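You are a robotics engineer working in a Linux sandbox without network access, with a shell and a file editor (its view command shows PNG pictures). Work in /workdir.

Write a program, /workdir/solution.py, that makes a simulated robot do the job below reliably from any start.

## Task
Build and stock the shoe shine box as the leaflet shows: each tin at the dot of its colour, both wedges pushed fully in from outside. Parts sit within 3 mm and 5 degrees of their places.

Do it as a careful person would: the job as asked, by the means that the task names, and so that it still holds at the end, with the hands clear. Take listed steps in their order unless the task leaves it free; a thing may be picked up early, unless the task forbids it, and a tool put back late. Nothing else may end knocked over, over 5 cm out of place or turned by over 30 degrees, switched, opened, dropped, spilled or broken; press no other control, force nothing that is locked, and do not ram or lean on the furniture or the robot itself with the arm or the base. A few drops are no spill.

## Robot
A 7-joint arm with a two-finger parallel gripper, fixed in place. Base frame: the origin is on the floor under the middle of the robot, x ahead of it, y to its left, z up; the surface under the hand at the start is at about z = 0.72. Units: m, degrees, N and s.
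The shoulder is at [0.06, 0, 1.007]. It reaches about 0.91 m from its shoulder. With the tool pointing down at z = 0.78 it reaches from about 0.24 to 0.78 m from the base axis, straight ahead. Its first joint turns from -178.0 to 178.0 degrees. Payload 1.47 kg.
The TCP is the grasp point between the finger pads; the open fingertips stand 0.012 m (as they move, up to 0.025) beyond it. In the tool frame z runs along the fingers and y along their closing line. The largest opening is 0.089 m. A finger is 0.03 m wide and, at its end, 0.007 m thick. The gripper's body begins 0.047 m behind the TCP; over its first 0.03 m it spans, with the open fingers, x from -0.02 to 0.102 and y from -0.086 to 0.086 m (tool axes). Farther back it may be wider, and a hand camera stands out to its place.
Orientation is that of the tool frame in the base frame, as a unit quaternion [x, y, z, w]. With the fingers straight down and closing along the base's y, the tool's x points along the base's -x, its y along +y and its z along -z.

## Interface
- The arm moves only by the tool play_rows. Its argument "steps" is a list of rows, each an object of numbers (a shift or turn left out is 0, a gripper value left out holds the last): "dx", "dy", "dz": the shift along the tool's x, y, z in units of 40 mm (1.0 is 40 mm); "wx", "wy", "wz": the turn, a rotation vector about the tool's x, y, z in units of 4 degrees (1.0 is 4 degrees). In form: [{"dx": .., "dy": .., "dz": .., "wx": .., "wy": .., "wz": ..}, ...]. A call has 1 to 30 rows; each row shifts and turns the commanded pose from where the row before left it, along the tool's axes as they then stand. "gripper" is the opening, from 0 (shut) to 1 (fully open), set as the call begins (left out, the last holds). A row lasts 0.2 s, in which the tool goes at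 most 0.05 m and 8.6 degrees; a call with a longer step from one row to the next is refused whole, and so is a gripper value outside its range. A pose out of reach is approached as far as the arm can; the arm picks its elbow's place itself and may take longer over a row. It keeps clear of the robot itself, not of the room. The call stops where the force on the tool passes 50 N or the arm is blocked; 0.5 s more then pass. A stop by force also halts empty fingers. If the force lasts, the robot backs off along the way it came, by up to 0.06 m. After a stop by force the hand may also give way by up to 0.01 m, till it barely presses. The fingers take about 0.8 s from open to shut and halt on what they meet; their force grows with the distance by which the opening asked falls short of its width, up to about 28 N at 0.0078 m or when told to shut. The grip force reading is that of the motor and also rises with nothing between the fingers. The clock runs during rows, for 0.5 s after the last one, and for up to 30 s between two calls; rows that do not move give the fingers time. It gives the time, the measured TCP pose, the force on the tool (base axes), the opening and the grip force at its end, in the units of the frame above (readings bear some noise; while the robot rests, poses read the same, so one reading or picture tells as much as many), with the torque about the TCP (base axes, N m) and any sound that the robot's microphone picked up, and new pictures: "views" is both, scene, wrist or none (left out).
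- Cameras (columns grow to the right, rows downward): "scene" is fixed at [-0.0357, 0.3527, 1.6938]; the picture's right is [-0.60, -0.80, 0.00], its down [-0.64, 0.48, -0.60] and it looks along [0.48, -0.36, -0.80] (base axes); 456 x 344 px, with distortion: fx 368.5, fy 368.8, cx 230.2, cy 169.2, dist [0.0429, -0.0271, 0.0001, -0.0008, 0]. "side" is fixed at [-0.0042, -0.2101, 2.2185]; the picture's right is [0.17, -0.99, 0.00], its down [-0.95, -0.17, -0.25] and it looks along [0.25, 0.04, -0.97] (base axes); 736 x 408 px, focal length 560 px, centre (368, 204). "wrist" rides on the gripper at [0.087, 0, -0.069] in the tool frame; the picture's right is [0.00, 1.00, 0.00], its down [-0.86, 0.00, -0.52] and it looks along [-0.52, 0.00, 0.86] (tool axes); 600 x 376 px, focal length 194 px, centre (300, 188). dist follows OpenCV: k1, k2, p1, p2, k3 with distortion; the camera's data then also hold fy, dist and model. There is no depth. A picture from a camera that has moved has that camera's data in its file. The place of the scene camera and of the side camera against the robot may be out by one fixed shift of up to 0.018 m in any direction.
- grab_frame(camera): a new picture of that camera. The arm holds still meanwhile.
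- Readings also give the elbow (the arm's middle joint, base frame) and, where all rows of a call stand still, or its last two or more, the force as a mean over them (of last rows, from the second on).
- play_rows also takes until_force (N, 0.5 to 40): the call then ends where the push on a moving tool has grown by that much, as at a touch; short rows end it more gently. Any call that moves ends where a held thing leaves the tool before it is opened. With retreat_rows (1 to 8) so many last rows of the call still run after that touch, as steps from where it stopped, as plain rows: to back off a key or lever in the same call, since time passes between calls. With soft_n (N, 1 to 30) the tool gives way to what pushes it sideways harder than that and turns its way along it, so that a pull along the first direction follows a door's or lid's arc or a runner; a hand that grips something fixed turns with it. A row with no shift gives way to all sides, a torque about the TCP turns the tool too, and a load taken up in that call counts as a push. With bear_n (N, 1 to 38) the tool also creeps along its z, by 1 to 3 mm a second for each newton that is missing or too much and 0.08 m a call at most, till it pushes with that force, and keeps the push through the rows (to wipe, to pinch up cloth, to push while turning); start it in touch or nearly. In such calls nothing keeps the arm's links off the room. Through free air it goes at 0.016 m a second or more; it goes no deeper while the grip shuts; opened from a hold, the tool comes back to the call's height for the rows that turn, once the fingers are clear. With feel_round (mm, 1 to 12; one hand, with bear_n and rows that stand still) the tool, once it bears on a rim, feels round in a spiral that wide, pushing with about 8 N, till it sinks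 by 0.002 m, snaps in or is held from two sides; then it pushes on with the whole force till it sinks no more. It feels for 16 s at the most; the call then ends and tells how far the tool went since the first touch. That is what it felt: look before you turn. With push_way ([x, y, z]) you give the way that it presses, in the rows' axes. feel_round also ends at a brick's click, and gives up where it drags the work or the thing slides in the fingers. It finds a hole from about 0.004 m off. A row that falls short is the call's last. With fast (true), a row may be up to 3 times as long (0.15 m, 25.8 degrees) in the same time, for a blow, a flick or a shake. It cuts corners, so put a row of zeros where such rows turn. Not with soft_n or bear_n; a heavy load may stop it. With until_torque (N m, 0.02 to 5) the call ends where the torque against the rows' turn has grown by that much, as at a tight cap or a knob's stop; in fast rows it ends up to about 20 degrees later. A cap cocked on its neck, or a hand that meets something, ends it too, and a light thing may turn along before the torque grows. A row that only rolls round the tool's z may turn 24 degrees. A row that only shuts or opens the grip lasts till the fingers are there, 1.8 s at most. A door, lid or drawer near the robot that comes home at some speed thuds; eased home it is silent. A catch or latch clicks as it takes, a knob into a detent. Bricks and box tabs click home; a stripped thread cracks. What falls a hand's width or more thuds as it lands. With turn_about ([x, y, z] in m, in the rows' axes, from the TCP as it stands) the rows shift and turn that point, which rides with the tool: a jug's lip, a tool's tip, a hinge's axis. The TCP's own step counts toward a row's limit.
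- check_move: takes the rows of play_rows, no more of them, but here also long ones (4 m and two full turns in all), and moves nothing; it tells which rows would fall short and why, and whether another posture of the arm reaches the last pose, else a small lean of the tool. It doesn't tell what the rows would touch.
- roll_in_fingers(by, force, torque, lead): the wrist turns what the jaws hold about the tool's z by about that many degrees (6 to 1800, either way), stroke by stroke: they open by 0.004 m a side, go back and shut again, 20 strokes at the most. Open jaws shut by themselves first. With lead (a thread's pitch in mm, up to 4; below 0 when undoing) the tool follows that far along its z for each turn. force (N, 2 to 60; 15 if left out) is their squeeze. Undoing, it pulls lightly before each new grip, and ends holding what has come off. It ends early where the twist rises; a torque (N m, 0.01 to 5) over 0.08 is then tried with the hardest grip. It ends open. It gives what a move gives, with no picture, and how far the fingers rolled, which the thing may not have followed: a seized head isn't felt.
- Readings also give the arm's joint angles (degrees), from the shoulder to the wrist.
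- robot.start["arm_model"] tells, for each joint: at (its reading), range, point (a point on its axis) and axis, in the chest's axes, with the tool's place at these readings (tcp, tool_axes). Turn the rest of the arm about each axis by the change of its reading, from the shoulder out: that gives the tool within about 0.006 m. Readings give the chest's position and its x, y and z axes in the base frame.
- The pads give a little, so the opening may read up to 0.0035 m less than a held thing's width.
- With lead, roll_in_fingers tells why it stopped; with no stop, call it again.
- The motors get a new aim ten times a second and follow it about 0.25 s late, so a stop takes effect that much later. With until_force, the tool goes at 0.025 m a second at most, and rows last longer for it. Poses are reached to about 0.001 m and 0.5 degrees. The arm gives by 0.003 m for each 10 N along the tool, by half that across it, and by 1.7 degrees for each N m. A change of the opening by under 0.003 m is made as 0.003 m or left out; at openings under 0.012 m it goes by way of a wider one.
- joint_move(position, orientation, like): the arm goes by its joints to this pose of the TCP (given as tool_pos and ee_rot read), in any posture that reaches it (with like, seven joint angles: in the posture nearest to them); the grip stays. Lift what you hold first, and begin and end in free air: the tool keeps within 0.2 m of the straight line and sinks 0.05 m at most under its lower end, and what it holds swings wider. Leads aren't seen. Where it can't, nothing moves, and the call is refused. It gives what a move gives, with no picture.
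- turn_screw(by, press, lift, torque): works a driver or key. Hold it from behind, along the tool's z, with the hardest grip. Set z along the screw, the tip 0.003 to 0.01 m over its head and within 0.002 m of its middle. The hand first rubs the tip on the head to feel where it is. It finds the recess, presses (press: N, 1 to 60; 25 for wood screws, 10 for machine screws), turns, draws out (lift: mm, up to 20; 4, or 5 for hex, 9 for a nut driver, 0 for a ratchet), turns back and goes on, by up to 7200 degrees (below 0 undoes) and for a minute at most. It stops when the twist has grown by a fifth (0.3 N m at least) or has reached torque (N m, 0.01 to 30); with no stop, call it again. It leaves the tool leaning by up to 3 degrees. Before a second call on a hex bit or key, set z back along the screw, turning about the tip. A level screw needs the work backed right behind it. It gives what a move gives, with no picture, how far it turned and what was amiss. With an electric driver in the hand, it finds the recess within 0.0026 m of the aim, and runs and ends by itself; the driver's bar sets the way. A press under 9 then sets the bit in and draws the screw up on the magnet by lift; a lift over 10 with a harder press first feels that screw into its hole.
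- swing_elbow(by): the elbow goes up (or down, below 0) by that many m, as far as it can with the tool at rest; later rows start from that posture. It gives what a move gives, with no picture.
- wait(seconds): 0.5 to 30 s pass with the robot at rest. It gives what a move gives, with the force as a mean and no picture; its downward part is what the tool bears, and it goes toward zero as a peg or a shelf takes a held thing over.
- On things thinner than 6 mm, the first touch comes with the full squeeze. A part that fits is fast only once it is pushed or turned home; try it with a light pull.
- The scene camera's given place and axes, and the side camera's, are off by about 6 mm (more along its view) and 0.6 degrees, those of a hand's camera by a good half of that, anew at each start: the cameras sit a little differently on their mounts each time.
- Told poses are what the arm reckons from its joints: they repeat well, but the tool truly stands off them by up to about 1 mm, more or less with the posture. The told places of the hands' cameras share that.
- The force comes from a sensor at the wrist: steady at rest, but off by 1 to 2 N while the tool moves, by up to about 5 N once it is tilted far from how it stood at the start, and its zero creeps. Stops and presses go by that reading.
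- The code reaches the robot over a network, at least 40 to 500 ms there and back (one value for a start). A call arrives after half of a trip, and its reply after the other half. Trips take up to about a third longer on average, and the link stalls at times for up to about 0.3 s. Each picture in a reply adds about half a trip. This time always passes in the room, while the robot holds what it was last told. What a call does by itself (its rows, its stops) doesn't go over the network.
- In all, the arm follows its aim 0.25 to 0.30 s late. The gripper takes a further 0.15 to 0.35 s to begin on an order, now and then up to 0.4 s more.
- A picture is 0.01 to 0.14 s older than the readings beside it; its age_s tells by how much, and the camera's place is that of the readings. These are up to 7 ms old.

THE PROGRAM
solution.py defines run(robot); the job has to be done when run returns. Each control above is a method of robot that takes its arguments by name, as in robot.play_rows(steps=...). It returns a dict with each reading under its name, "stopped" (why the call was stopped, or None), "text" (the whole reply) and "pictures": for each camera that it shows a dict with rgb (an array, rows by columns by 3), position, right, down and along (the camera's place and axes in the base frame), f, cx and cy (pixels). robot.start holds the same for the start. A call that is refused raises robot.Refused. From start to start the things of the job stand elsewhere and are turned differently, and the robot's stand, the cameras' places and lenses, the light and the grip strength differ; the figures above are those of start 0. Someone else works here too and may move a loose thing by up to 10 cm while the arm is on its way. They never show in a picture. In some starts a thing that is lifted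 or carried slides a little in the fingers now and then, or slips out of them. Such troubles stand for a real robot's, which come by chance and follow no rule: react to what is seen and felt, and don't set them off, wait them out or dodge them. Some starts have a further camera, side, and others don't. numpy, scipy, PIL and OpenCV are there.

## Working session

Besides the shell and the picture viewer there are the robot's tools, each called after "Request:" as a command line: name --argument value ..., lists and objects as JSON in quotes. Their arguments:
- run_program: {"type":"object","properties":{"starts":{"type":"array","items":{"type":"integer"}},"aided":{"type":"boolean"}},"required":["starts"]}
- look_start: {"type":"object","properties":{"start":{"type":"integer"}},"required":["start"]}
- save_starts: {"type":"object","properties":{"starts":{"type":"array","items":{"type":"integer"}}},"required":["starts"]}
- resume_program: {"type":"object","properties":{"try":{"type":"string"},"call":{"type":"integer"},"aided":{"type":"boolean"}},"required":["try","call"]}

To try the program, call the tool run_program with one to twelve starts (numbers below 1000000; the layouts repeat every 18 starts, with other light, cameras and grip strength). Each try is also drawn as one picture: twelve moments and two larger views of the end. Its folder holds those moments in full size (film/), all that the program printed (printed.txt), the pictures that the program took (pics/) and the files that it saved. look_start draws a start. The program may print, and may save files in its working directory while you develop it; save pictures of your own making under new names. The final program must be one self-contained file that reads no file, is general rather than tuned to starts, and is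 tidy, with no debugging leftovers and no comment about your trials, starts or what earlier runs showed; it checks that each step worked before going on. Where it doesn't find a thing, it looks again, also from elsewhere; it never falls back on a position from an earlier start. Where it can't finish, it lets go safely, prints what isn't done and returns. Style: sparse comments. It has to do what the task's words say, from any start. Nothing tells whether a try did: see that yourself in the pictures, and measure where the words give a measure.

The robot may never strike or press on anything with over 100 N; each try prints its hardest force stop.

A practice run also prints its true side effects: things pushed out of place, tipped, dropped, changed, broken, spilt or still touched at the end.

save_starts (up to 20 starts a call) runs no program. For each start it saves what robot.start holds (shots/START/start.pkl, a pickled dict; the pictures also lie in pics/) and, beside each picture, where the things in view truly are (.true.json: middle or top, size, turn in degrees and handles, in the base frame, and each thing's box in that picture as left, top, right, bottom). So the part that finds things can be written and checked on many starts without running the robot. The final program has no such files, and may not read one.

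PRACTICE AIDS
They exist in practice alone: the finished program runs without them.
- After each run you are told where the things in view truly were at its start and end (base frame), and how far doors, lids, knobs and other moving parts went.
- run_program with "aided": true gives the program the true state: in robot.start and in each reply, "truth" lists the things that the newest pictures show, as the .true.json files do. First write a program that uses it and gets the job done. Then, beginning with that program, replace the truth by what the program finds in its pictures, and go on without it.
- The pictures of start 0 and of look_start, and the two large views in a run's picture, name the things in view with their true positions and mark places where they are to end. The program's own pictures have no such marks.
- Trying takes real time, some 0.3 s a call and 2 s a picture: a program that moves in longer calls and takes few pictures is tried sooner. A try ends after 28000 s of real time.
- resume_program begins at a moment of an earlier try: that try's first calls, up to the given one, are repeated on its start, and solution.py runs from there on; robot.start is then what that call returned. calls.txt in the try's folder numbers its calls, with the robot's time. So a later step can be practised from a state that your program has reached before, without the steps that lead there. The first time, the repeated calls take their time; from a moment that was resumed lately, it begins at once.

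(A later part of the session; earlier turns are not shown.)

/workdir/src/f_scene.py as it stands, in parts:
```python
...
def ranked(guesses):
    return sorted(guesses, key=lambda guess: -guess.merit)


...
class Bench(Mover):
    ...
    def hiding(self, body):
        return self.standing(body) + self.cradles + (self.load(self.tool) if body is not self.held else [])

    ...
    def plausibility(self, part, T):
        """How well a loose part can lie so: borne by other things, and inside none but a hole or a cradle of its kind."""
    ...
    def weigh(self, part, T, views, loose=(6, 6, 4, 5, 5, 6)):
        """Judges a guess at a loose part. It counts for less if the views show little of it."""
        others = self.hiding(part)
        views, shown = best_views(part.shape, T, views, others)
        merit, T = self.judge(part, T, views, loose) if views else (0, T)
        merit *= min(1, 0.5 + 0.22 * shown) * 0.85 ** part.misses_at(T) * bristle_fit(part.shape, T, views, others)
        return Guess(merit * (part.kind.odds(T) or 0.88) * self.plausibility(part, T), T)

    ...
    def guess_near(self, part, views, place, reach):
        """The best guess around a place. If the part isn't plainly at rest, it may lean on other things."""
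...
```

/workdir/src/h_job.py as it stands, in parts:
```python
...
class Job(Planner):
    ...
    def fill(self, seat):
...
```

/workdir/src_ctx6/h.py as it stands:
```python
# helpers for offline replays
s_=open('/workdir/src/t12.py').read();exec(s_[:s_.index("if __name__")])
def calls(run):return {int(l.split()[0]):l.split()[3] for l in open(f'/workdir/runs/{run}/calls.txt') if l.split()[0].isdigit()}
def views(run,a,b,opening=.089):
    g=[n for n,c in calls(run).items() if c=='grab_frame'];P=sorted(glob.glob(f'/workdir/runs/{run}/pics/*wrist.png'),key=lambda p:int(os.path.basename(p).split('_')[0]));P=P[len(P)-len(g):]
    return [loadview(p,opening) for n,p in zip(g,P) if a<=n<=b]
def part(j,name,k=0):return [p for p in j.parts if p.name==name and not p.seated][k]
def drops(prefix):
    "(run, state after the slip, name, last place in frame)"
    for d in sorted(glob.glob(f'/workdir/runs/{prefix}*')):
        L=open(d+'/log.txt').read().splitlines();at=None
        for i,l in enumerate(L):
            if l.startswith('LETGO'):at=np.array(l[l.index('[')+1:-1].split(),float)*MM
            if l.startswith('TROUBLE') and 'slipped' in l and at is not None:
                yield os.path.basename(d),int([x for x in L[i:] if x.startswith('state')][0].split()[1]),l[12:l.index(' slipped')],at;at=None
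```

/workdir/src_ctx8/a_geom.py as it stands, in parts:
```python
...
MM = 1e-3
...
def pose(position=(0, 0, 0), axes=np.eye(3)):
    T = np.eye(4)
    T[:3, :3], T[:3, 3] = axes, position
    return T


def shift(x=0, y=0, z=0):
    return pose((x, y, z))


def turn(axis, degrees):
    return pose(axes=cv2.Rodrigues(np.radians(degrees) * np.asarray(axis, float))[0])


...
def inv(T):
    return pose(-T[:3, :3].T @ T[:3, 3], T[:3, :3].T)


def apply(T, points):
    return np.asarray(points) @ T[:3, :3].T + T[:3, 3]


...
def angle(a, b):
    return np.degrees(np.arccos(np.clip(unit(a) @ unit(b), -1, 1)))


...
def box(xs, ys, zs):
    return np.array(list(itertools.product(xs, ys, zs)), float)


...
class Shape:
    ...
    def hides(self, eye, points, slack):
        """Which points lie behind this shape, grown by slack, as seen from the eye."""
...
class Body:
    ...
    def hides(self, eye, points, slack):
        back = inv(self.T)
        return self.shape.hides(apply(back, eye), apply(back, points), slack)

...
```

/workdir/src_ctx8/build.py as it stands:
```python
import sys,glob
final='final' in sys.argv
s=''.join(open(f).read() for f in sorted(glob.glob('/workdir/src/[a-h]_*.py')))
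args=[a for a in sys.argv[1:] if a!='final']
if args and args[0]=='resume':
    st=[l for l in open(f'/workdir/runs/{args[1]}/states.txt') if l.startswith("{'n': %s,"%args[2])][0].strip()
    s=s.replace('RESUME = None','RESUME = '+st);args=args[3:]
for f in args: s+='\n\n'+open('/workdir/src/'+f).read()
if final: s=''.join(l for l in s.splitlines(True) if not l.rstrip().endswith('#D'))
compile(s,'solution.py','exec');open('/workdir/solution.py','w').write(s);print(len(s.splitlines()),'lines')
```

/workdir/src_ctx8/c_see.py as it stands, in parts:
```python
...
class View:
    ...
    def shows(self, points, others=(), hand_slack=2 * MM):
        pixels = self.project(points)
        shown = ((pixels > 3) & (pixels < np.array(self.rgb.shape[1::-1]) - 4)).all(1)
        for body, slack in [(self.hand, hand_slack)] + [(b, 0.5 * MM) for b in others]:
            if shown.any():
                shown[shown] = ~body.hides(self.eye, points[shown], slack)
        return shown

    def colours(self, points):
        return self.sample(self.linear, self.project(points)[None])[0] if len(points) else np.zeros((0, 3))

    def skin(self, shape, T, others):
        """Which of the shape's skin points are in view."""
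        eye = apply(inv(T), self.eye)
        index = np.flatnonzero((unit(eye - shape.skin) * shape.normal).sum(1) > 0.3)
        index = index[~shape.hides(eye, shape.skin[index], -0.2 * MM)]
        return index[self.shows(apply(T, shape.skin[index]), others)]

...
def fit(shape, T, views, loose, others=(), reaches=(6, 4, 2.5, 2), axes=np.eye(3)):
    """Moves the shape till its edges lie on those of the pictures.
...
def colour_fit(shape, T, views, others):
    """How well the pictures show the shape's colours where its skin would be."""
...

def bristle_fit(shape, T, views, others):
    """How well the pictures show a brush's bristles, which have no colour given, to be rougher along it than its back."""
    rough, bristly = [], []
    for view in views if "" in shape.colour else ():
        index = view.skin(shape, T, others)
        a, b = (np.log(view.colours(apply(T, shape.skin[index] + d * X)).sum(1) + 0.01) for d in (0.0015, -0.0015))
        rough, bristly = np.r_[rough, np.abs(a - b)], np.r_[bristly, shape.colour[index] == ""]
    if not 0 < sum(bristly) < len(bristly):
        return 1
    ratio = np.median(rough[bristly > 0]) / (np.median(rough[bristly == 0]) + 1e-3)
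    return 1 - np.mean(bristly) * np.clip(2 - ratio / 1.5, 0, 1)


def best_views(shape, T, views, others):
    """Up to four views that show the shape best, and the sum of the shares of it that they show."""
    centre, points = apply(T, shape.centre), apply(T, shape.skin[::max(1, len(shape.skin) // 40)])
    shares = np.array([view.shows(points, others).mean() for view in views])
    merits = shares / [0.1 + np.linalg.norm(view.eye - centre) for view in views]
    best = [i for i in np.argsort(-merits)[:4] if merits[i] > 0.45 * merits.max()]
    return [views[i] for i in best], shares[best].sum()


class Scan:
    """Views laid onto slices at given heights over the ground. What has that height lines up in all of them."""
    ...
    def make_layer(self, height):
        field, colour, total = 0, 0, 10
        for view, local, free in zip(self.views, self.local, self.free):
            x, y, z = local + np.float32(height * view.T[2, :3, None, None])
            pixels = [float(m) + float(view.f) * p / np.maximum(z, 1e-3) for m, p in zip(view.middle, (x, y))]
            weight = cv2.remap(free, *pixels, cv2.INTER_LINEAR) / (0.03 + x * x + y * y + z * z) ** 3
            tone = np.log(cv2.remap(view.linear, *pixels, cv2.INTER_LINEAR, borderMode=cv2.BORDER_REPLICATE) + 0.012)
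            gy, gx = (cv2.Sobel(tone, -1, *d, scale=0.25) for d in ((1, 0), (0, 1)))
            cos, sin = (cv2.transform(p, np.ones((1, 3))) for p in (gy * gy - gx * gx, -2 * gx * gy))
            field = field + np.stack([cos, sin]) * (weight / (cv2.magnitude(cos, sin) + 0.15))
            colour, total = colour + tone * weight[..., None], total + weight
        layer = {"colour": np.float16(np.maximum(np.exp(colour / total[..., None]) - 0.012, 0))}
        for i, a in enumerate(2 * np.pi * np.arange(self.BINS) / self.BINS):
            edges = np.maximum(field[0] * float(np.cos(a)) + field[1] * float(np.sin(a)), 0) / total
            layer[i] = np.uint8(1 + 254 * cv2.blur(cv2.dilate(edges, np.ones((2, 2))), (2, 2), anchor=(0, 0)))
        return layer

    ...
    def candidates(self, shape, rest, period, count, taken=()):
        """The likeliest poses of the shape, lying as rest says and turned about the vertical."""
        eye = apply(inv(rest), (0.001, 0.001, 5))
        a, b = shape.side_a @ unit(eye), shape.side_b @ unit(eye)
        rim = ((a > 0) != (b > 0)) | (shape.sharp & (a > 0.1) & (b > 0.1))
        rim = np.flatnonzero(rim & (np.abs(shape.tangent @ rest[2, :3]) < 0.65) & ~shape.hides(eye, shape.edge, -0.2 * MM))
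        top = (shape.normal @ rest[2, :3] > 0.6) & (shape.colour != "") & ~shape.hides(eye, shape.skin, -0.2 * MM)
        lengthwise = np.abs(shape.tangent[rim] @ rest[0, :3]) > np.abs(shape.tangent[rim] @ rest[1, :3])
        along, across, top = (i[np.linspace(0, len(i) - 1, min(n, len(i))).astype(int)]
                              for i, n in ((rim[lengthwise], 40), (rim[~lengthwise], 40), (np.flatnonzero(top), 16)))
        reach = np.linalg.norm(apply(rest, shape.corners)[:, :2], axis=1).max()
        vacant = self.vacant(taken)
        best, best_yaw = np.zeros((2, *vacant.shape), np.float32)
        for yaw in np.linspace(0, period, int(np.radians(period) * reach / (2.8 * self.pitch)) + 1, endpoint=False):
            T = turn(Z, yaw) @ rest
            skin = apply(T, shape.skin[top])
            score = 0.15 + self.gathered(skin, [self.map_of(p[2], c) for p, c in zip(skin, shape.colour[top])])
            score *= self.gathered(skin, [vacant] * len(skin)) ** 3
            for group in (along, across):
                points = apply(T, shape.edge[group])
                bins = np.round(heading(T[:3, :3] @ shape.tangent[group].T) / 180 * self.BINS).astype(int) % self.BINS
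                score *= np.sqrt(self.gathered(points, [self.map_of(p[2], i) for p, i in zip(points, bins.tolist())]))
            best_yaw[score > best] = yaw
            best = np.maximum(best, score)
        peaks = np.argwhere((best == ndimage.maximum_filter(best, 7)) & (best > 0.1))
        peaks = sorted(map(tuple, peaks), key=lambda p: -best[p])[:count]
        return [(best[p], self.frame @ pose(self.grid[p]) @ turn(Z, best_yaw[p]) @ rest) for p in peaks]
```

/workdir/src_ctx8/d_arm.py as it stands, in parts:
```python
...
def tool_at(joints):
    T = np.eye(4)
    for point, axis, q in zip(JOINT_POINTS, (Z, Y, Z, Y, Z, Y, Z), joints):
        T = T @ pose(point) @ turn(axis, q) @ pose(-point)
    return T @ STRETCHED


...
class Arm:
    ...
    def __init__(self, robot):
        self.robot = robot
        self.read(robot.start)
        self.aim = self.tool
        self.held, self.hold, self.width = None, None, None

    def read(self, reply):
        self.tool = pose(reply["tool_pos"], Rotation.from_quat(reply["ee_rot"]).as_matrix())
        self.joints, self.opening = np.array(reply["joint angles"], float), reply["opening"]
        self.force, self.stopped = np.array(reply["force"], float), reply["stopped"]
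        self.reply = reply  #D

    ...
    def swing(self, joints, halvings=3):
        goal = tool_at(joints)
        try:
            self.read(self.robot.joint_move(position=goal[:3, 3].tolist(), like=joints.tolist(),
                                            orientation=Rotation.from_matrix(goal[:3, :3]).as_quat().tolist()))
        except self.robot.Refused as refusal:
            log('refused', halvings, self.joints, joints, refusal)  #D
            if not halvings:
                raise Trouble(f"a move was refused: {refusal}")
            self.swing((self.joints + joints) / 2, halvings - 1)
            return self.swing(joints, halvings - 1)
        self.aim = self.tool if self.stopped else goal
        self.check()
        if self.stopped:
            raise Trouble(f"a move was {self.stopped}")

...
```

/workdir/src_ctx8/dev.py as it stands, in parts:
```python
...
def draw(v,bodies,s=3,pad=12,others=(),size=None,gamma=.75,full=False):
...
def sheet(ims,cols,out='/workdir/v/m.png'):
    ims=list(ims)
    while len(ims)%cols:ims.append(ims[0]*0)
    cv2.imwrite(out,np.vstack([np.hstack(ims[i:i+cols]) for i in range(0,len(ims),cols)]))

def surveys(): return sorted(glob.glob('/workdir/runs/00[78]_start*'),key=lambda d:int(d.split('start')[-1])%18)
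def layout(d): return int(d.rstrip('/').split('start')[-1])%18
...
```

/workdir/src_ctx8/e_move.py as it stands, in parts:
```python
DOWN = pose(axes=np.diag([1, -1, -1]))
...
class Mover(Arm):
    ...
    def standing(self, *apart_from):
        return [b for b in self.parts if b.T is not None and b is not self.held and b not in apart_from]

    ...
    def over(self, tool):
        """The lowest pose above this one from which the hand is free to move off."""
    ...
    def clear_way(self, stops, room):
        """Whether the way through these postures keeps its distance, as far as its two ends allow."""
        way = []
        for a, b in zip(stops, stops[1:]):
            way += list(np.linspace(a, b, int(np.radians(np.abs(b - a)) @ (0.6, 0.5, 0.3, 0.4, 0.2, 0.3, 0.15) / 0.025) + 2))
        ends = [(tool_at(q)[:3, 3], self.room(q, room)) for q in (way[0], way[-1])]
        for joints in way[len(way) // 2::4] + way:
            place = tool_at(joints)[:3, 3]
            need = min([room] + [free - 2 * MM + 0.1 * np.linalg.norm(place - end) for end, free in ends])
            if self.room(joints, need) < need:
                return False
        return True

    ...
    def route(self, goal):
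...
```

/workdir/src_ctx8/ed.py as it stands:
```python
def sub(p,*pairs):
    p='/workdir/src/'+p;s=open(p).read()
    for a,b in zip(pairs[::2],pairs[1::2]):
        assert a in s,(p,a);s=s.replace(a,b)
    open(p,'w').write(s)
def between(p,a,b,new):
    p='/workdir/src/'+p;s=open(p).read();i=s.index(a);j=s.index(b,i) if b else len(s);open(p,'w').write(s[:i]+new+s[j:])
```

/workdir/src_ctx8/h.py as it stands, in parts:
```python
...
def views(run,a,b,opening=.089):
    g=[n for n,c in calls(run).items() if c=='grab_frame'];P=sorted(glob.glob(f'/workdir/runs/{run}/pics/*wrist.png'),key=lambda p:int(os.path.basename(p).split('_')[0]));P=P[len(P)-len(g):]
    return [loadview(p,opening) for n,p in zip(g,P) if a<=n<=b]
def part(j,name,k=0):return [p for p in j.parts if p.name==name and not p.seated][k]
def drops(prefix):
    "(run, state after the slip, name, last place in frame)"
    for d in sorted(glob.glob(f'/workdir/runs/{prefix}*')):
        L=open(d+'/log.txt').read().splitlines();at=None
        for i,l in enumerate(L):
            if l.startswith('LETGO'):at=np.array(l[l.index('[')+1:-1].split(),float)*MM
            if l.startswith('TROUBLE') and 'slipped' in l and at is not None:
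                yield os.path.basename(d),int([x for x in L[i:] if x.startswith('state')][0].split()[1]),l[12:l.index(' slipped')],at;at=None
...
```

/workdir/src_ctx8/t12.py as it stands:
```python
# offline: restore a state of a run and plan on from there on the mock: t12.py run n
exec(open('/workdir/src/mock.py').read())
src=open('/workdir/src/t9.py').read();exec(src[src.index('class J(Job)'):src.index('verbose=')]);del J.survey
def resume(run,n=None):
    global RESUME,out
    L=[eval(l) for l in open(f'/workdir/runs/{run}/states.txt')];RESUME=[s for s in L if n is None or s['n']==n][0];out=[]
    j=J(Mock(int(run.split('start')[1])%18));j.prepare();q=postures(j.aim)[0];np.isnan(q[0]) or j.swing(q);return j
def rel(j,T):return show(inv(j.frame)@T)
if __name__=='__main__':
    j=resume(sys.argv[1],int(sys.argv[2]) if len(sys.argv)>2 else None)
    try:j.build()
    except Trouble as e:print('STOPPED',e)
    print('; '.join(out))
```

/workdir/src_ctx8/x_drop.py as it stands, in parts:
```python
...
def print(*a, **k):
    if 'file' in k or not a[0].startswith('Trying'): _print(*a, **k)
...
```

```bash
cd /workdir; export OMP_NUM_THREADS=1 OPENBLAS_NUM_THREADS=1; grep -n "BRUSH_KINDS =" -A5 src/b_shapes.py; cat src/t21.py; grep -n -A4 "black brush slipped" runs/020_start121/log.txt | cut -c1-200; grep -n -A7 "beige brush slipped" runs/020_start109/log.txt | cut -c1-200;  grep -n -B8 -A2 "sought black brush 0.49" runs/020_start121/log.txt | cut -c1-200
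```

```text
172:BRUSH_KINDS = {c: Kind(shape, [(AS_IS, 180, 0, 1), (turn(X, 86), 360, 0, 0.9), (turn(Y, 90), 360, 0, 0.8),
173-                               (turn(X, 180), 180, 0, 0.6)], (0, 2, 1),
174-                       [((0, 0, 27), Y, 33, 0), ((25, 0, 27), Y, 33, 0.3), ((20, 0, 17.5), Z, 35, 0.6),
175-                        ((38, 0, 17.5), Z, 35, 2)], (0, 180))
176-               for c, shape in BRUSHES.items()}
177-DAUBER_KIND = Kind(DAUBER, [(AS_IS, ROUND, 0, 1), (turn(Y, 85), 360, 0, 0.9)], (1,), [((0, 0, 78), Y, 22, 0)], ALL_ROUND,
# offline: find a dropped part in the recorded views (cached), then plan it to its seat on the mock
exec(open('/workdir/src/h.py').read())
log=lambda *a,**k:None
D=list(drops('017'))
def case(i):
    run,n,name,at=D[i];j=resume(run,n);p=[p for p in j.parts if p.name==name and p.T is None][0];f=f'v/drop{i}.pkl'
    if not os.path.exists(f):pickle.dump(j.guess_near(p,views(run,n,n+14,0)[:3],apply(j.frame,(*at[:2],0)),.2).T,open(f,'wb'))
    p.T=pickle.load(open(f,'rb'));seat=[s for t in j.steps for s in t if p in s.choices and not s.part][0];seat.choices=[p];return j,p,seat
if __name__=='__main__':
  for i in map(int,sys.argv[1:]):
    j,p,seat=case(i);seat.put_off=1;t=time.time();c=(apply(inv(j.frame),p.centre)*1e3).round()
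    try:j.fill(seat)
    except Trouble as e:out.append(str(e))
    print(i,c,'%.0f s'%(time.time()-t),'; '.join(out),flush=True)
65:TROUBLE the black brush slipped out of the fingers 292.9 162 None [-0.4  0.3 -0.3]
66-state 164 295.1
67-  lead black brush 0.59 (-111.3 30.9 -25.5 -0.0 -0.0 -97.5)
68-  lead black brush 0.42 (-108.8 30.1 -23.7 -1.6 1.3 84.1)
69-sought black brush 0.6 (-117.0 32.9 -26.6 -7.2 10.8 -97.8)
192:TROUBLE the beige brush slipped out of the fingers 1670.6 762 None [ 0.3 -0.2  0.1]
193-state 764 1672.7
194-  lead beige brush 0.33 (-18.2 -144.6 2.0 -0.0 0.0 -179.9)
195-  lead beige brush 0.28 (53.1 116.8 20.1 66.5 66.9 70.8)
196-  lead beige brush 0.28 (-62.9 111.7 1.5 0.2 -0.1 89.6)
197-  lead beige brush 0.27 (234.3 -421.0 19.0 -59.4 69.8 44.5)
198-sought beige brush 0.47 (282.3 -396.0 -16.5 54.3 -56.8 -77.2)
199-  TRUE [ 266. -396.  -11.] 72 {((25, -64, 17), 180)}
139-  confirm 0.46 (0.7 0.4 0.0 0.0 -0.2 0.7)
140-  gauge [0.23 0.18 0.19 0.15 0.24] (-0.1 -0.0 -0.1 -0.0 -0.0 0.0) 
141-  put down (0.2 -0.7 -0.8 -0.1 0.4 0.3)
142-  lies 0.47 (2.2 2.6 -0.2 0.1 -1.0 -6.0)
143-  lead black brush 0.53 (-123.2 -410.6 -32.6 2.0 2.4 -11.2)
144-  lead black brush 0.4 (-116.8 -414.2 -23.9 -1.7 0.5 163.9)
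145-  lead black brush 0.28 (-55.8 -606.9 -17.1 67.2 66.3 71.3)
146-  lead black brush 0.26 (-56.7 -547.3 -20.7 62.3 62.0 73.6)
147:sought black brush 0.49 (-122.0 -412.9 -34.8 0.0 0.0 167.6)
148-  TRUE [-122. -413.  -17.] 0 {((-121, -413, -5), 180)}
149-plan black brush [0, 1] 2.93 effort 0 2
```

```bash
cd /workdir; export OMP_NUM_THREADS=1 OPENBLAS_NUM_THREADS=1; cat > src/t28.py <<'E'
exec(open('/workdir/src/h.py').read())
log=lambda *a,**k:None
def case(run,n,name,at,k=3):
    j=resume(run,n);p=part(j,name);V=views(run,n+1,n+40,0)[:k];return j,p,V,apply(j.frame,np.array(at)*MM)
CASES=[('020_start121',164,'black brush',(-109,31,-5)),('020_start109',764,'beige brush',(25,-64,17))]
def scan_upside(j,p,V,c):
    R=[]
    for yaw in range(0,180,10):
        T=pose(c)@turn(Z,yaw)@turn(X,180)@pose(-p.shape.centre);g=j.weigh(p,T,V,(2,2,2,3,3,6));R.append(g)
    return ranked(R)[0]
if __name__=='__main__':
    ims=[]
    for cs in CASES:
        j,p,V,c=case(*cs,6 if '121' in cs[0] else 3);g=scan_upside(j,p,V,c);o=j.hiding(p);W,shown=best_views(p.shape,g.T,V,o)
        print(cs[0],g.merit,rel(j,g.T),'edges',fit(p.shape,g.T,W,(1,1,1,1,1,1),o,(2,))[1],'colour',colour_fit(p.shape,g.T,W,o),'bristle',bristle_fit(p.shape,g.T,W,o),'plaus',j.plausibility(p,g.T),shown)
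        ims+=[draw(v,[Body('',p.shape,g.T)],s=4,others=o,size=(400,330),pad=20) for v in V[-3:]]
    sheet(ims,3)
E
python src/t28.py
```

```text
020_start121 0.07780296745955825 (-109.9 31.1 13.6 135.2 117.7 -1.2) edges 0.7012134723632903 colour 0.47300294041633606 bristle 0.1842105263157895 plaus 1.0 3.818181818181818
020_start109 0.21823006788050361 (23.8 -64.8 34.2 -151.3 -95.8 -0.3) edges 0.636925744141091 colour 0.4127435088157654 bristle 0.575390808552669 plaus 1.0 2.6363636363636362
```

View /workdir/v/m.png

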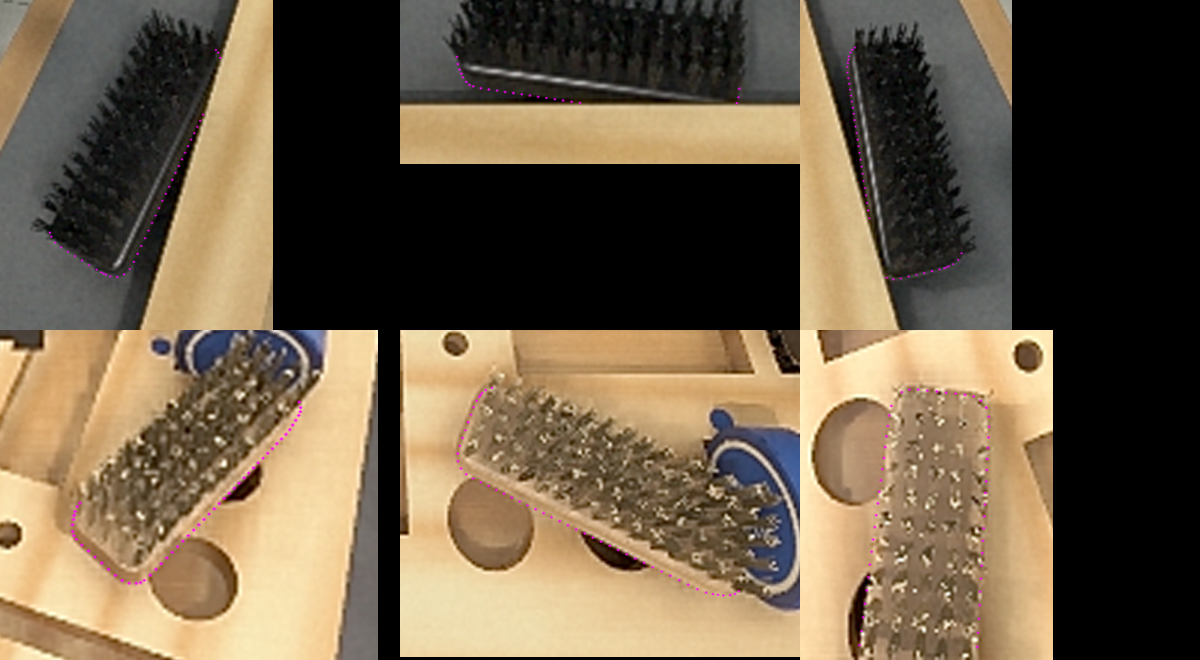

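```bash
cd /workdir; export OMP_NUM_THREADS=1 OPENBLAS_NUM_THREADS=1; cat > /tmp/a.py <<'E'
exec(open('/workdir/src/t28.py').read().rsplit('if __name__',1)[0])
def stats(tag,j,p,T,V):
    o=j.hiding(p);W,_=best_views(p.shape,T,V,o);sh=p.shape;rough,br=[],[]
    for view in W:
        index=view.skin(sh,T,o)
        a,b=(np.log(view.colours(apply(T,sh.skin[index]+d*X)).sum(1)+.01) for d in (.0015,-.0015))
        rough,br=np.r_[rough,np.abs(a-b)],np.r_[br,sh.colour[index]=='']
    f=lambda r:' '.join('%.3f'%x for x in np.percentile(r,(50,75)))+' n%d'%len(r) if len(r) else '-'
    mat=apply(j.frame,MM*box((-112,-106,-100,100,106),range(-110,111,8),[-22]));m=[]
    for view in W:
        q=mat[view.shows(mat,o)];a,b=(np.log(view.colours(q+d*j.frame[:3,1]).sum(1)+.01) for d in (.0015,-.0015));m=np.r_[m,np.abs(a-b)]
    print(tag.ljust(28),'tilt %3d'%angle(T[:3,2],Z),'bristles',f(rough[br>0]),'| back',f(rough[br==0]),'| mat',f(m),'| bf %.2f'%bristle_fit(sh,T,W,o))
for cs in CASES:
    j,p,V,c=case(*cs,6 if '121' in cs[0] else 3);g=scan_upside(j,p,V,c);stats(cs[0][4:]+cs[2],j,p,g.T,V)
    m=pose(p.shape.centre)
    for dz in (0,-.012):
        w=j.weigh(p,shift(z=dz)@g.T@m@turn(X,180)@inv(m),V);stats('  wrong %.2f'%w.merit,j,p,w.T,V)
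for run in ['021_start108','021_start110','021_start124','021_start123','019_start106','019_start107','019_start105','020_start121','020_start109']:
    n=eval(open(f'/workdir/runs/{run}/states.txt').readline())['n'];j=resume(run,n);V=views(run,0,n)[5:]
    for p in j.parts:
        if 'brush' in p.name and p.T is not None:stats(run[4:]+p.name,j,p,p.T,V)
E
python /tmp/a.py
```

```text
start121black brush          tilt 178 bristles 0.274 0.668 n372 | back 0.253 0.662 n84 | mat 0.094 0.268 n407 | bf 0.18
  wrong 0.56                 tilt   3 bristles 0.152 0.538 n13 | back 0.286 0.711 n382 | mat 0.094 0.268 n407 | bf 0.97
  wrong 0.42                 tilt   1 bristles 0.280 0.538 n30 | back 0.245 0.508 n396 | mat 0.094 0.268 n407 | bf 0.93
start109beige brush          tilt 179 bristles 0.522 0.892 n195 | back 0.237 0.474 n51 | mat 0.035 0.061 n267 | bf 0.58
  wrong 0.00                 tilt   7 bristles - | back 0.364 0.763 n237 | mat 0.035 0.061 n267 | bf 1.00
  wrong 0.00                 tilt   3 bristles 0.454 0.480 n2 | back 0.477 0.862 n244 | mat 0.035 0.061 n267 | bf 0.99
start108red brush            tilt   0 bristles 0.129 0.282 n126 | back 0.017 0.032 n449 | mat 0.026 0.044 n236 | bf 1.00
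start108beige brush          tilt   0 bristles 0.373 0.560 n71 | back 0.014 0.040 n408 | mat 0.026 0.044 n280 | bf 1.00
start108black brush          tilt   0 bristles 0.253 0.466 n142 | back 0.061 0.116 n445 | mat 0.026 0.044 n280 | bf 1.00
start110red brush            tilt   0 bristles 0.141 0.375 n132 | back 0.015 0.029 n447 | mat 0.024 0.041 n215 | bf 1.00
start110beige brush          tilt   0 bristles 0.240 0.442 n68 | back 0.015 0.038 n410 | mat 0.024 0.041 n215 | bf 1.00
start110black brush          tilt   0 bristles 0.353 0.641 n142 | back 0.061 0.128 n446 | mat 0.026 0.043 n268 | bf 1.00
start124red brush            tilt   9 bristles - | back 0.022 0.041 n349 | mat 0.017 0.029 n11 | bf 1.00
start124beige brush          tilt   0 bristles 0.323 0.478 n76 | back 0.024 0.051 n404 | mat 0.026 0.046 n125 | bf 1.00
start124black brush          tilt  77 bristles 0.313 0.545 n191 | back 0.075 0.145 n254 | mat 0.024 0.038 n38 | bf 1.00
start123red brush            tilt   3 bristles 0.193 0.451 n167 | back 0.033 0.067 n461 | mat 0.044 0.076 n215 | bf 1.00
start123beige brush          tilt   0 bristles 0.610 1.086 n70 | back 0.031 0.066 n385 | mat 0.044 0.076 n215 | bf 1.00
start123black brush          tilt   0 bristles 0.560 0.912 n97 | back 0.096 0.199 n425 | mat 0.044 0.077 n287 | bf 1.00
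start106red brush            tilt   8 bristles 0.516 1.180 n14 | back 0.021 0.039 n366 | mat 0.032 0.050 n39 | bf 1.00
start106beige brush          tilt   0 bristles 0.444 0.756 n73 | back 0.019 0.038 n398 | mat 0.034 0.059 n96 | bf 1.00
start106black brush          tilt  78 bristles 0.558 0.974 n192 | back 0.082 0.158 n317 | mat 0.024 0.058 n55 | bf 1.00
start107red brush            tilt   0 bristles 0.150 0.387 n132 | back 0.018 0.036 n449 | mat 0.032 0.053 n227 | bf 1.00
start107beige brush          tilt   0 bristles 0.222 0.548 n94 | back 0.019 0.044 n405 | mat 0.032 0.053 n227 | bf 1.00
start107black brush          tilt   0 bristles 0.117 0.855 n15 | back 0.048 0.096 n247 | mat 0.027 0.050 n191 | bf 0.98
start105red brush            tilt   6 bristles 0.185 0.353 n96 | back 0.017 0.032 n412 | mat 0.029 0.054 n27 | bf 1.00
start105beige brush          tilt   0 bristles 0.269 0.454 n42 | back 0.014 0.028 n380 | mat 0.025 0.038 n38 | bf 1.00
start105black brush          tilt   0 bristles 0.232 0.514 n89 | back 0.059 0.120 n418 | mat 0.025 0.040 n129 | bf 1.00
start121red brush            tilt  14 bristles 0.331 0.614 n113 | back 0.036 0.064 n411 | mat 0.042 0.076 n277 | bf 1.00
start121beige brush          tilt   0 bristles 0.432 0.828 n116 | back 0.032 0.067 n421 | mat 0.041 0.077 n279 | bf 1.00
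start121black brush          tilt   0 bristles 0.251 0.692 n122 | back 0.083 0.161 n426 | mat 0.041 0.072 n279 | bf 1.00
start109red brush            tilt   2 bristles 0.239 0.771 n113 | back 0.020 0.045 n428 | mat 0.033 0.069 n211 | bf 1.00
start109beige brush          tilt   9 bristles 0.497 0.850 n112 | back 0.024 0.077 n439 | mat 0.037 0.070 n221 | bf 1.00
start109black brush          tilt   0 bristles 0.649 1.138 n159 | back 0.087 0.195 n450 | mat 0.033 0.064 n263 | bf 1.00
```

```bash
cd /workdir; export OMP_NUM_THREADS=1 OPENBLAS_NUM_THREADS=1; cp -r src /tmp/src_b4; cat > /tmp/e.py <<'E'
exec(open('/workdir/src/ed.py').read())
between('c_see.py','def bristle_fit(','def best_views(','''def bristle_fit(shape, T, views, others):
    """How well the pictures show a brush's bristles, which have no colour given, to be rough along it and its back to be smooth."""
    rough, bristly, merit = [], [], 1
    for view in views if "" in shape.colour else ():
        index = view.skin(shape, T, others)
        a, b = (np.log(view.colours(apply(T, shape.skin[index] + d * X)).sum(1) + 0.01) for d in (0.0015, -0.0015))
        rough, bristly = np.r_[rough, np.abs(a - b)], np.r_[bristly, shape.colour[index] == ""]
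    for sort in set(bristly):
        wrong = np.interp(np.median(rough[bristly == sort]), (0.08, 0.16) if sort else (0.12, 0.24), (sort, 1 - sort))
        merit -= np.mean(bristly == sort) * wrong * (1 if sort else 0.7)
    return merit


''')
sub('c_see.py','''        top = (shape.normal @ rest[2, :3] > 0.6) & (shape.colour != "") & ~shape.hides(eye, shape.skin, -0.2 * MM)
''','''        top = (shape.normal @ rest[2, :3] > 0.6) & ~shape.hides(eye, shape.skin, -0.2 * MM)
        top &= (shape.colour != "") | ((shape.colour[top] == "").mean() > 0.7)
''','''        layer = {"colour": np.float16(np.maximum(np.exp(colour / total[..., None]) - 0.012, 0))}
''','''        layer = {"colour": np.float16(np.maximum(np.exp(colour / total[..., None]) - 0.012, 0)), "": np.full(total.shape, 128, np.uint8)}
''')
sub('b_shapes.py','(turn(X, 180), 180, 0, 0.6)]','(turn(X, 180), 180, 0, 0.85)]')
E
python /tmp/e.py; cat > /tmp/a.py <<'E'
exec(open('/workdir/src/t28.py').read().rsplit('if __name__',1)[0])
for cs in CASES:
    j,p,V,c=case(*cs,6 if '121' in cs[0] else 3);g=scan_upside(j,p,V,c);print('true',g.merit,rel(j,g.T))
    t=time.time();g=j.guess_near(p,V[:3],p.last_place if p.last_place is not None else c+(.03,.03,0),.2);print(time.time()-t,g.merit,apply(inv(j.frame)@g.T,p.shape.centre),angle(g.T[:3,2],Z))
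    p.T=g.T;seat=[s for t in j.steps for s in t if p in s.choices and not s.part][0];seat.put_off=1
    try:j.fill(seat)
    except Trouble as e:out.append(str(e))
    print(out)
E
python /tmp/a.py
```

```text
true 0.5211872593987312 (-109.9 31.1 13.6 135.2 117.7 -1.2)
38.58251953125 0.6400508436133219 [-0.108  0.03   0.007] 167.10590849437673
['black brush tilt 38 w29 -> 53 STOP', 'black brush tilt 45 w33 -> 45']
true 0.46152552685468073 (23.8 -64.8 34.2 -151.3 -95.8 -0.3)
37.10225963592529 0.35546036040873524 [-0.06  -0.114  0.02 ] 13.360426160655276
['beige brush tilt 13 w33 -> 0']
```

```bash
cd /workdir; export OMP_NUM_THREADS=1 OPENBLAS_NUM_THREADS=1; cat > /tmp/a.py <<'E'
exec(open('/workdir/src/t28.py').read().rsplit('if __name__',1)[0])
for cs in CASES:
    j,p,V,c=case(*cs,3);pl=apply(inv(j.frame),c);sc=Scan(V,j.frame,*[(m-.2,m+.2) for m in pl[:2]],j.ground)
    rest,period,_=p.kind.rests[3]
    for s,T in sc.candidates(p.shape,rest,period,6,j.standing(p)):
        g=j.weigh(p,T,V);print('%.2f'%s,(apply(inv(j.frame)@T,p.shape.centre)*1e3).round(),'%.2f'%g.merit,(apply(inv(j.frame)@g.T,p.shape.centre)*1e3).round(),round(angle(g.T[:3,2],Z)))
    print()
E
python /tmp/a.py
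```

```text
0.45 [-114.   31.   -4.] 0.53 [-114.   31.    1.] 178
0.34 [-109.  136.   -4.] 0.03 [-107.  135.   -7.] 180
0.28 [-44. 164.  -4.] 0.00 [-44. 164.  -4.] 180
0.28 [-31.  71.  18.] 0.00 [-33.  71.  16.] 179
0.28 [-91. 121.  -4.] 0.00 [-90. 121.  -5.] 179
0.27 [-214.  -49.  -13.] 0.04 [-217.  -47.  -12.] 178

0.30 [ 128. -226.   -4.] 0.00 [ 126. -225.   -5.] 179
0.30 [  95. -119.   -4.] 0.00 [  94. -116.   -5.] 179
0.30 [ 138. -222.   -4.] 0.00 [ 141. -220.   -4.] 180
0.30 [ -80. -116.   18.] 0.05 [ -81. -115.   19.] 179
0.29 [ 105. -136.   -4.] 0.01 [ 105. -135.   -5.] 179
0.28 [-35. -39.  18.] 0.03 [-32. -39.  19.] 178
```

```bash
cd /workdir; export OMP_NUM_THREADS=1 OPENBLAS_NUM_THREADS=1; sed -i 's/^    View.pine=np.median.*/    View.pine=pine_colour(P,V[:4])/' src/t20.py; (python src/t20.py 0 1 2 3 4 5 6 7 8 > v/t20a.txt 2>&1 &  python src/t20.py 9 10 11 12 13 14 15 16 17 > v/t20b.txt 2>&1; wait); cat v/t20a.txt v/t20b.txt; cat src/t19.py
```

```text
0 55 s ['bowl 0.65', 'red brush 0.55', 'dauber 0.51 d3 a0']
1 54 s ['bowl 0.81', 'red brush 0.50']
2 53 s ['bowl 0.86', 'red brush 0.54']
Traceback (most recent call last):
  File "/workdir/src/t20.py", line 18, in <module>
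    V=load_run(D[n])[3:];P,View.mount=C[n]
               ~^^^
KeyError: 3
9 55 s ['bowl 0.87', 'red brush 0.50']
10 53 s ['bowl 0.78', 'red brush 0.44', 'dauber 0.53 d1 a0']
11 56 s ['bowl 0.82', 'red brush 0.48', 'black brush 0.47 d3 a86']
12 54 s ['bowl 0.85', 'red brush 0.66']
13 51 s ['bowl 0.78', 'red brush 0.56']
14 54 s ['bowl 0.85', 'red brush 0.52']
15 52 s ['bowl 0.80', 'red brush 0.62']
16 49 s ['slat 0.39 d27 a0', 'bowl 0.82', 'red brush 0.54']
17 53 s ['bowl 0.79', 'red brush 0.46']
rss MB 272
# offline: guess_near on the local views after each induced drop
exec(open('/workdir/src/h.py').read())
log=lambda *a,**k:None
D=list(drops('017'));ims=[]
for i in map(int,sys.argv[1:]):
    run,n,name,at=D[i];j=resume(run,n);p=[p for p in j.parts if p.name==name and p.T is None][0]
    V=views(run,n,n+14,0)[:3];x,y=at[:2];near=apply(j.frame,(x,y,0))
    t=time.time();j.recheck(V,near,.2);c=j.guess_near(p,V,near,.2)
    f=lambda c:'%.2f %s'%(c[0],c[1] is not None and '%s up %s'%((apply(inv(j.frame)@c[1],p.shape.centre)*1e3).round(),c[1][2,:3].round(2)))
    print(i,run[-2:],name,len(V),'|',f(c),'| %.0f s'%(time.time()-t),flush=True)
    B=Body('',p.shape,c[1]) if c[1] is not None else None
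    ims.append(draw(best_views(p.shape,c[1],V,j.hiding(p))[0][0],[B],size=(200,200),pad=15) if B else np.zeros((200,200,3),'u1'))
sheet(ims,8,'/workdir/v/m%s.png'%sys.argv[1])
```

```bash
cd /workdir; export OMP_NUM_THREADS=1 OPENBLAS_NUM_THREADS=1; cat > src/t29.py <<'E'
# offline: guess_near on the local views after drops of parts with NAME in runs 017, 020
exec(open('/workdir/src/h.py').read())
log=lambda *a,**k:None
for run,n,name,at in list(drops('017'))+list(drops('020')):
    if sys.argv[1] not in name:continue
    j=resume(run,n);p=[p for p in j.parts if p.name==name and p.T is None][0]
    V=views(run,n+1,n+20,0)[:3];c=j.guess_near(p,V,apply(j.frame,(*at[:2],0)),.2)
    L=open(f'/workdir/runs/{run}/log.txt').read().splitlines();i=[k for k,l in enumerate(L) if l.startswith('state %d '%n)][0];tr=[l for l in L[i:i+14] if 'TRUE' in l or 'sought' in l][:2]
    print(run[1:3],run[9:],name,'%.2f'%c[0],(apply(inv(j.frame)@c[1],p.shape.centre)*1e3).round(),round(angle(c[1][:3,2],Z)),'| was',tr[0].split()[3],tr[-1][6:],flush=True)
E
(python src/t20.py 4 5 6 7 8 > v/t20a.txt 2>&1 &  python src/t29.py brush > v/t29.txt 2>&1; wait); cat v/t20a.txt v/t29.txt | cut -c1-170
```

```text
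Traceback (most recent call last):
  File "/workdir/src/t20.py", line 18, in <module>
    V=load_run(D[n])[3:];P,View.mount=C[n]
               ~^^^
KeyError: 4
17 77 black brush 0.89 [  43. -354.   -4.] 0 | was 0.7  black brush 0.7 (42.2 -354.3 -21.8 -0.0 0.0 -70.5)
17 82 black brush 0.81 [-111. -433.   -5.] 0 | was 0.8  black brush 0.8 (-111.4 -433.3 -22.8 0.0 0.0 5.9)
17 82 beige brush 0.83 [ 143. -474.  -13.] 0 | was 0.78  beige brush 0.78 (143.8 -474.9 -30.1 0.0 -0.0 -9.7)
17 83 black brush 0.74 [  44. -396.   -7.] 87 | was 0.72  black brush 0.72 (47.7 -413.5 -6.8 13.6 -117.2 -124.9)
17 89 black brush 0.76 [ 146. -440.   -4.] 0 | was 0.72  black brush 0.72 (146.3 -439.0 -21.7 -0.0 0.0 84.0)
20 108 black brush 0.79 [ -77. -249.   -5.] 87 | was 0.76  [ -77. -249.   -5.] 87 {((-77, -250, -6), 86)}
20 109 black brush 0.81 [-189. -357.  -12.] 101 | was 0.76  [-190. -358.  -13.] 93 {((-187, -357, -10), 106)}
20 109 beige brush 0.37 [ -25. -129.   25.] 11 | was 0.47  [ 266. -396.  -11.] 72 {((25, -64, 17), 180)}
20 110 black brush 0.83 [-109. -365.   -5.] 0 | was 0.8  [-109. -365.   -5.] 0 {((-109, -366, -5), 0)}
20 110 beige brush 0.86 [  -5. -425.   -4.] 0 | was 0.85  [  -6. -424.   -4.] 0 {((-6, -425, -5), 0)}
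20 111 black brush 0.83 [-111. -304.    2.] 134 | was 0.83  [-111. -304.    2.] 134 {((-112, -304, 2), 130)}
20 117 beige brush 0.77 [ -12. -464.   -6.] 9 | was 0.77  [ -12. -464.   -6.] 8 {((-13, -464, -6), 8)}
20 121 black brush 0.65 [-108.   30.    7.] 167 | was 0.6  [-114.   32.   -9.] 11 {((-109, 31, -5), 180)}
20 121 beige brush 0.85 [-128. -439.   -4.] 0 | was 0.85  [-128. -439.   -4.] 0 {((-128, -439, -5), 0)}
```

```bash
cd /workdir; export OMP_NUM_THREADS=1 OPENBLAS_NUM_THREADS=1; python -c "
exec(open('src/dev.py').read());print(sorted(layout(d) for d in surveys()))"; (python src/t20.py 5 7  > v/t20a.txt 2>&1 &  python src/t29.py wedge > v/t29.txt 2>&1; wait); cat v/t20a.txt v/t29.txt | cut -c1-190
```

```text
[0, 1, 2, 5, 7, 9, 10, 11, 12, 13, 14, 15, 16, 17]
5 42 s ['bowl 0.87', 'red brush 0.57']
7 45 s ['bowl 0.79', 'red brush 0.51']
rss MB 271
17 74 wedge 0.76 [ -94. -245.  -13.] 0 | was (-94.2  wedge 0.76 (-94.2 -244.9 -22.2 0.0 0.0 17.2)
17 79 wedge 0.60 [-99. -74. -16.] 85 | was (-108.4  wedge 0.72 (-108.4 -74.6 -14.4 70.5 74.8 68.2)
17 82 wedge 0.74 [-131.  139.  -13.] 91 | was (-137.8  wedge 0.76 (-137.8 146.4 -12.8 84.7 36.2 30.5)
17 86 wedge 0.52 [-84. 146.  -6.] 99 | was (-86.7  wedge 0.67 (53.6 241.0 -26.5 -0.0 -0.0 -178.8)
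17 89 wedge 0.73 [ -63. -187.  -16.] 156 | was (104.1  wedge 0.55 (-70.4 -183.5 -14.3 79.2 57.2 51.7)
20 110 wedge 0.44 [-69. 146.   5.] 85 | was (-71.4  [-71. 147.   6.] 87 {((-249, -94, -745), 90), ((-96, -245, -12), 0)}
20 110 wedge 0.75 [-107. -238.  -15.] 94 | was (-104.7  [-107. -237.  -15.] 95 {((-249, -94, -745), 90), ((-108, -238, -16), 90)}
20 111 wedge 0.80 [-128.  -93.  -13.] 0 | was (-128.1  [-128.  -93.  -13.] 0 {((-1, 136, 127), 0), ((-129, -93, -12), 0)}
20 113 wedge 0.74 [-102. -380.  -16.] 153 | was (-101.9  [-102. -381.  -16.] 153 {((-1, 137, 126), 0), ((-102, -381, -17), 152)}
20 115 wedge 0.84 [-132. -122.  -13.] 0 | was (-132.5  [-132. -122.  -12.] 0 {((-133, -122, -12), 0), ((1, 138, 127), 0)}
20 117 wedge 0.72 [ -98. -276.  -14.] 83 | was (-105.6  [ -97. -276.  -14.] 83 {((-98, -276, -16), 90), ((-178, 298, -18), 90)}
20 117 wedge 0.45 [-84. 145.  -9.] 83 | was (-78.0  [-77. 100.  23.] 12 {((-98, -276, -16), 90), ((-661, 745, -745), 90)}
```

```bash
cd /workdir; export OMP_NUM_THREADS=1 OPENBLAS_NUM_THREADS=1; cat > /tmp/e.py <<'E'
exec(open('/workdir/src/ed.py').read())
sub('d_arm.py','''        self.aim = self.tool
        self.held, self.hold''','''        self.aim, self.refused = self.tool, []
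        self.held, self.hold''','''            if not halvings:
''','''            if not halvings:
                self.refused.append(joints)
''')
sub('e_move.py','''        ends = [(tool_at(q)''','''        for off in (np.abs(way - joints).max(1) for joints in self.refused):
            if off.min() < 0.9 * min(15, off[0], off[-1]):
                return False
        ends = [(tool_at(q)''','''"""Whether the way through these postures keeps its distance, as far as its two ends allow."""''','''"""Whether the way through these postures keeps off things, and off refused postures, as far as its two ends allow."""''')
E
python /tmp/e.py; cat > /tmp/a.py <<'E'
exec(open('/workdir/src/h.py').read())
j=resume('021_start110',eval(open('/workdir/runs/021_start110/states.txt').readline())['n'])
g=j.over(pose(j.plate.T[:3,3]+(0,0,.1))@turn(Z,40)@DOWN);r=j.route(g);print(j.joints,r);j.refused.append((j.joints+r[0])/2);print(j.route(g))
E
python /tmp/a.py; python src/build.py
```

```text
[ -3.67   20.623   0.     95.882   0.     63.495 -48.922] [array([ 54.332,  -3.621,  -0.   , 121.813,  -0.   ,  61.809,  14.332]), array([ 54.332,   5.603,   0.   , 131.032,   0.   ,  43.365,  14.332])]
[array([ -3.67 ,  18.704,   0.   ,  78.893,  -0.   ,  82.404, -48.922]), array([ 54.332,  -6.066,  -0.   , 109.578,  -0.   ,  76.488,  14.332]), array([ 54.332,   5.603,   0.   , 131.032,   0.   ,  43.365,  14.332])]
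1872 lines
```

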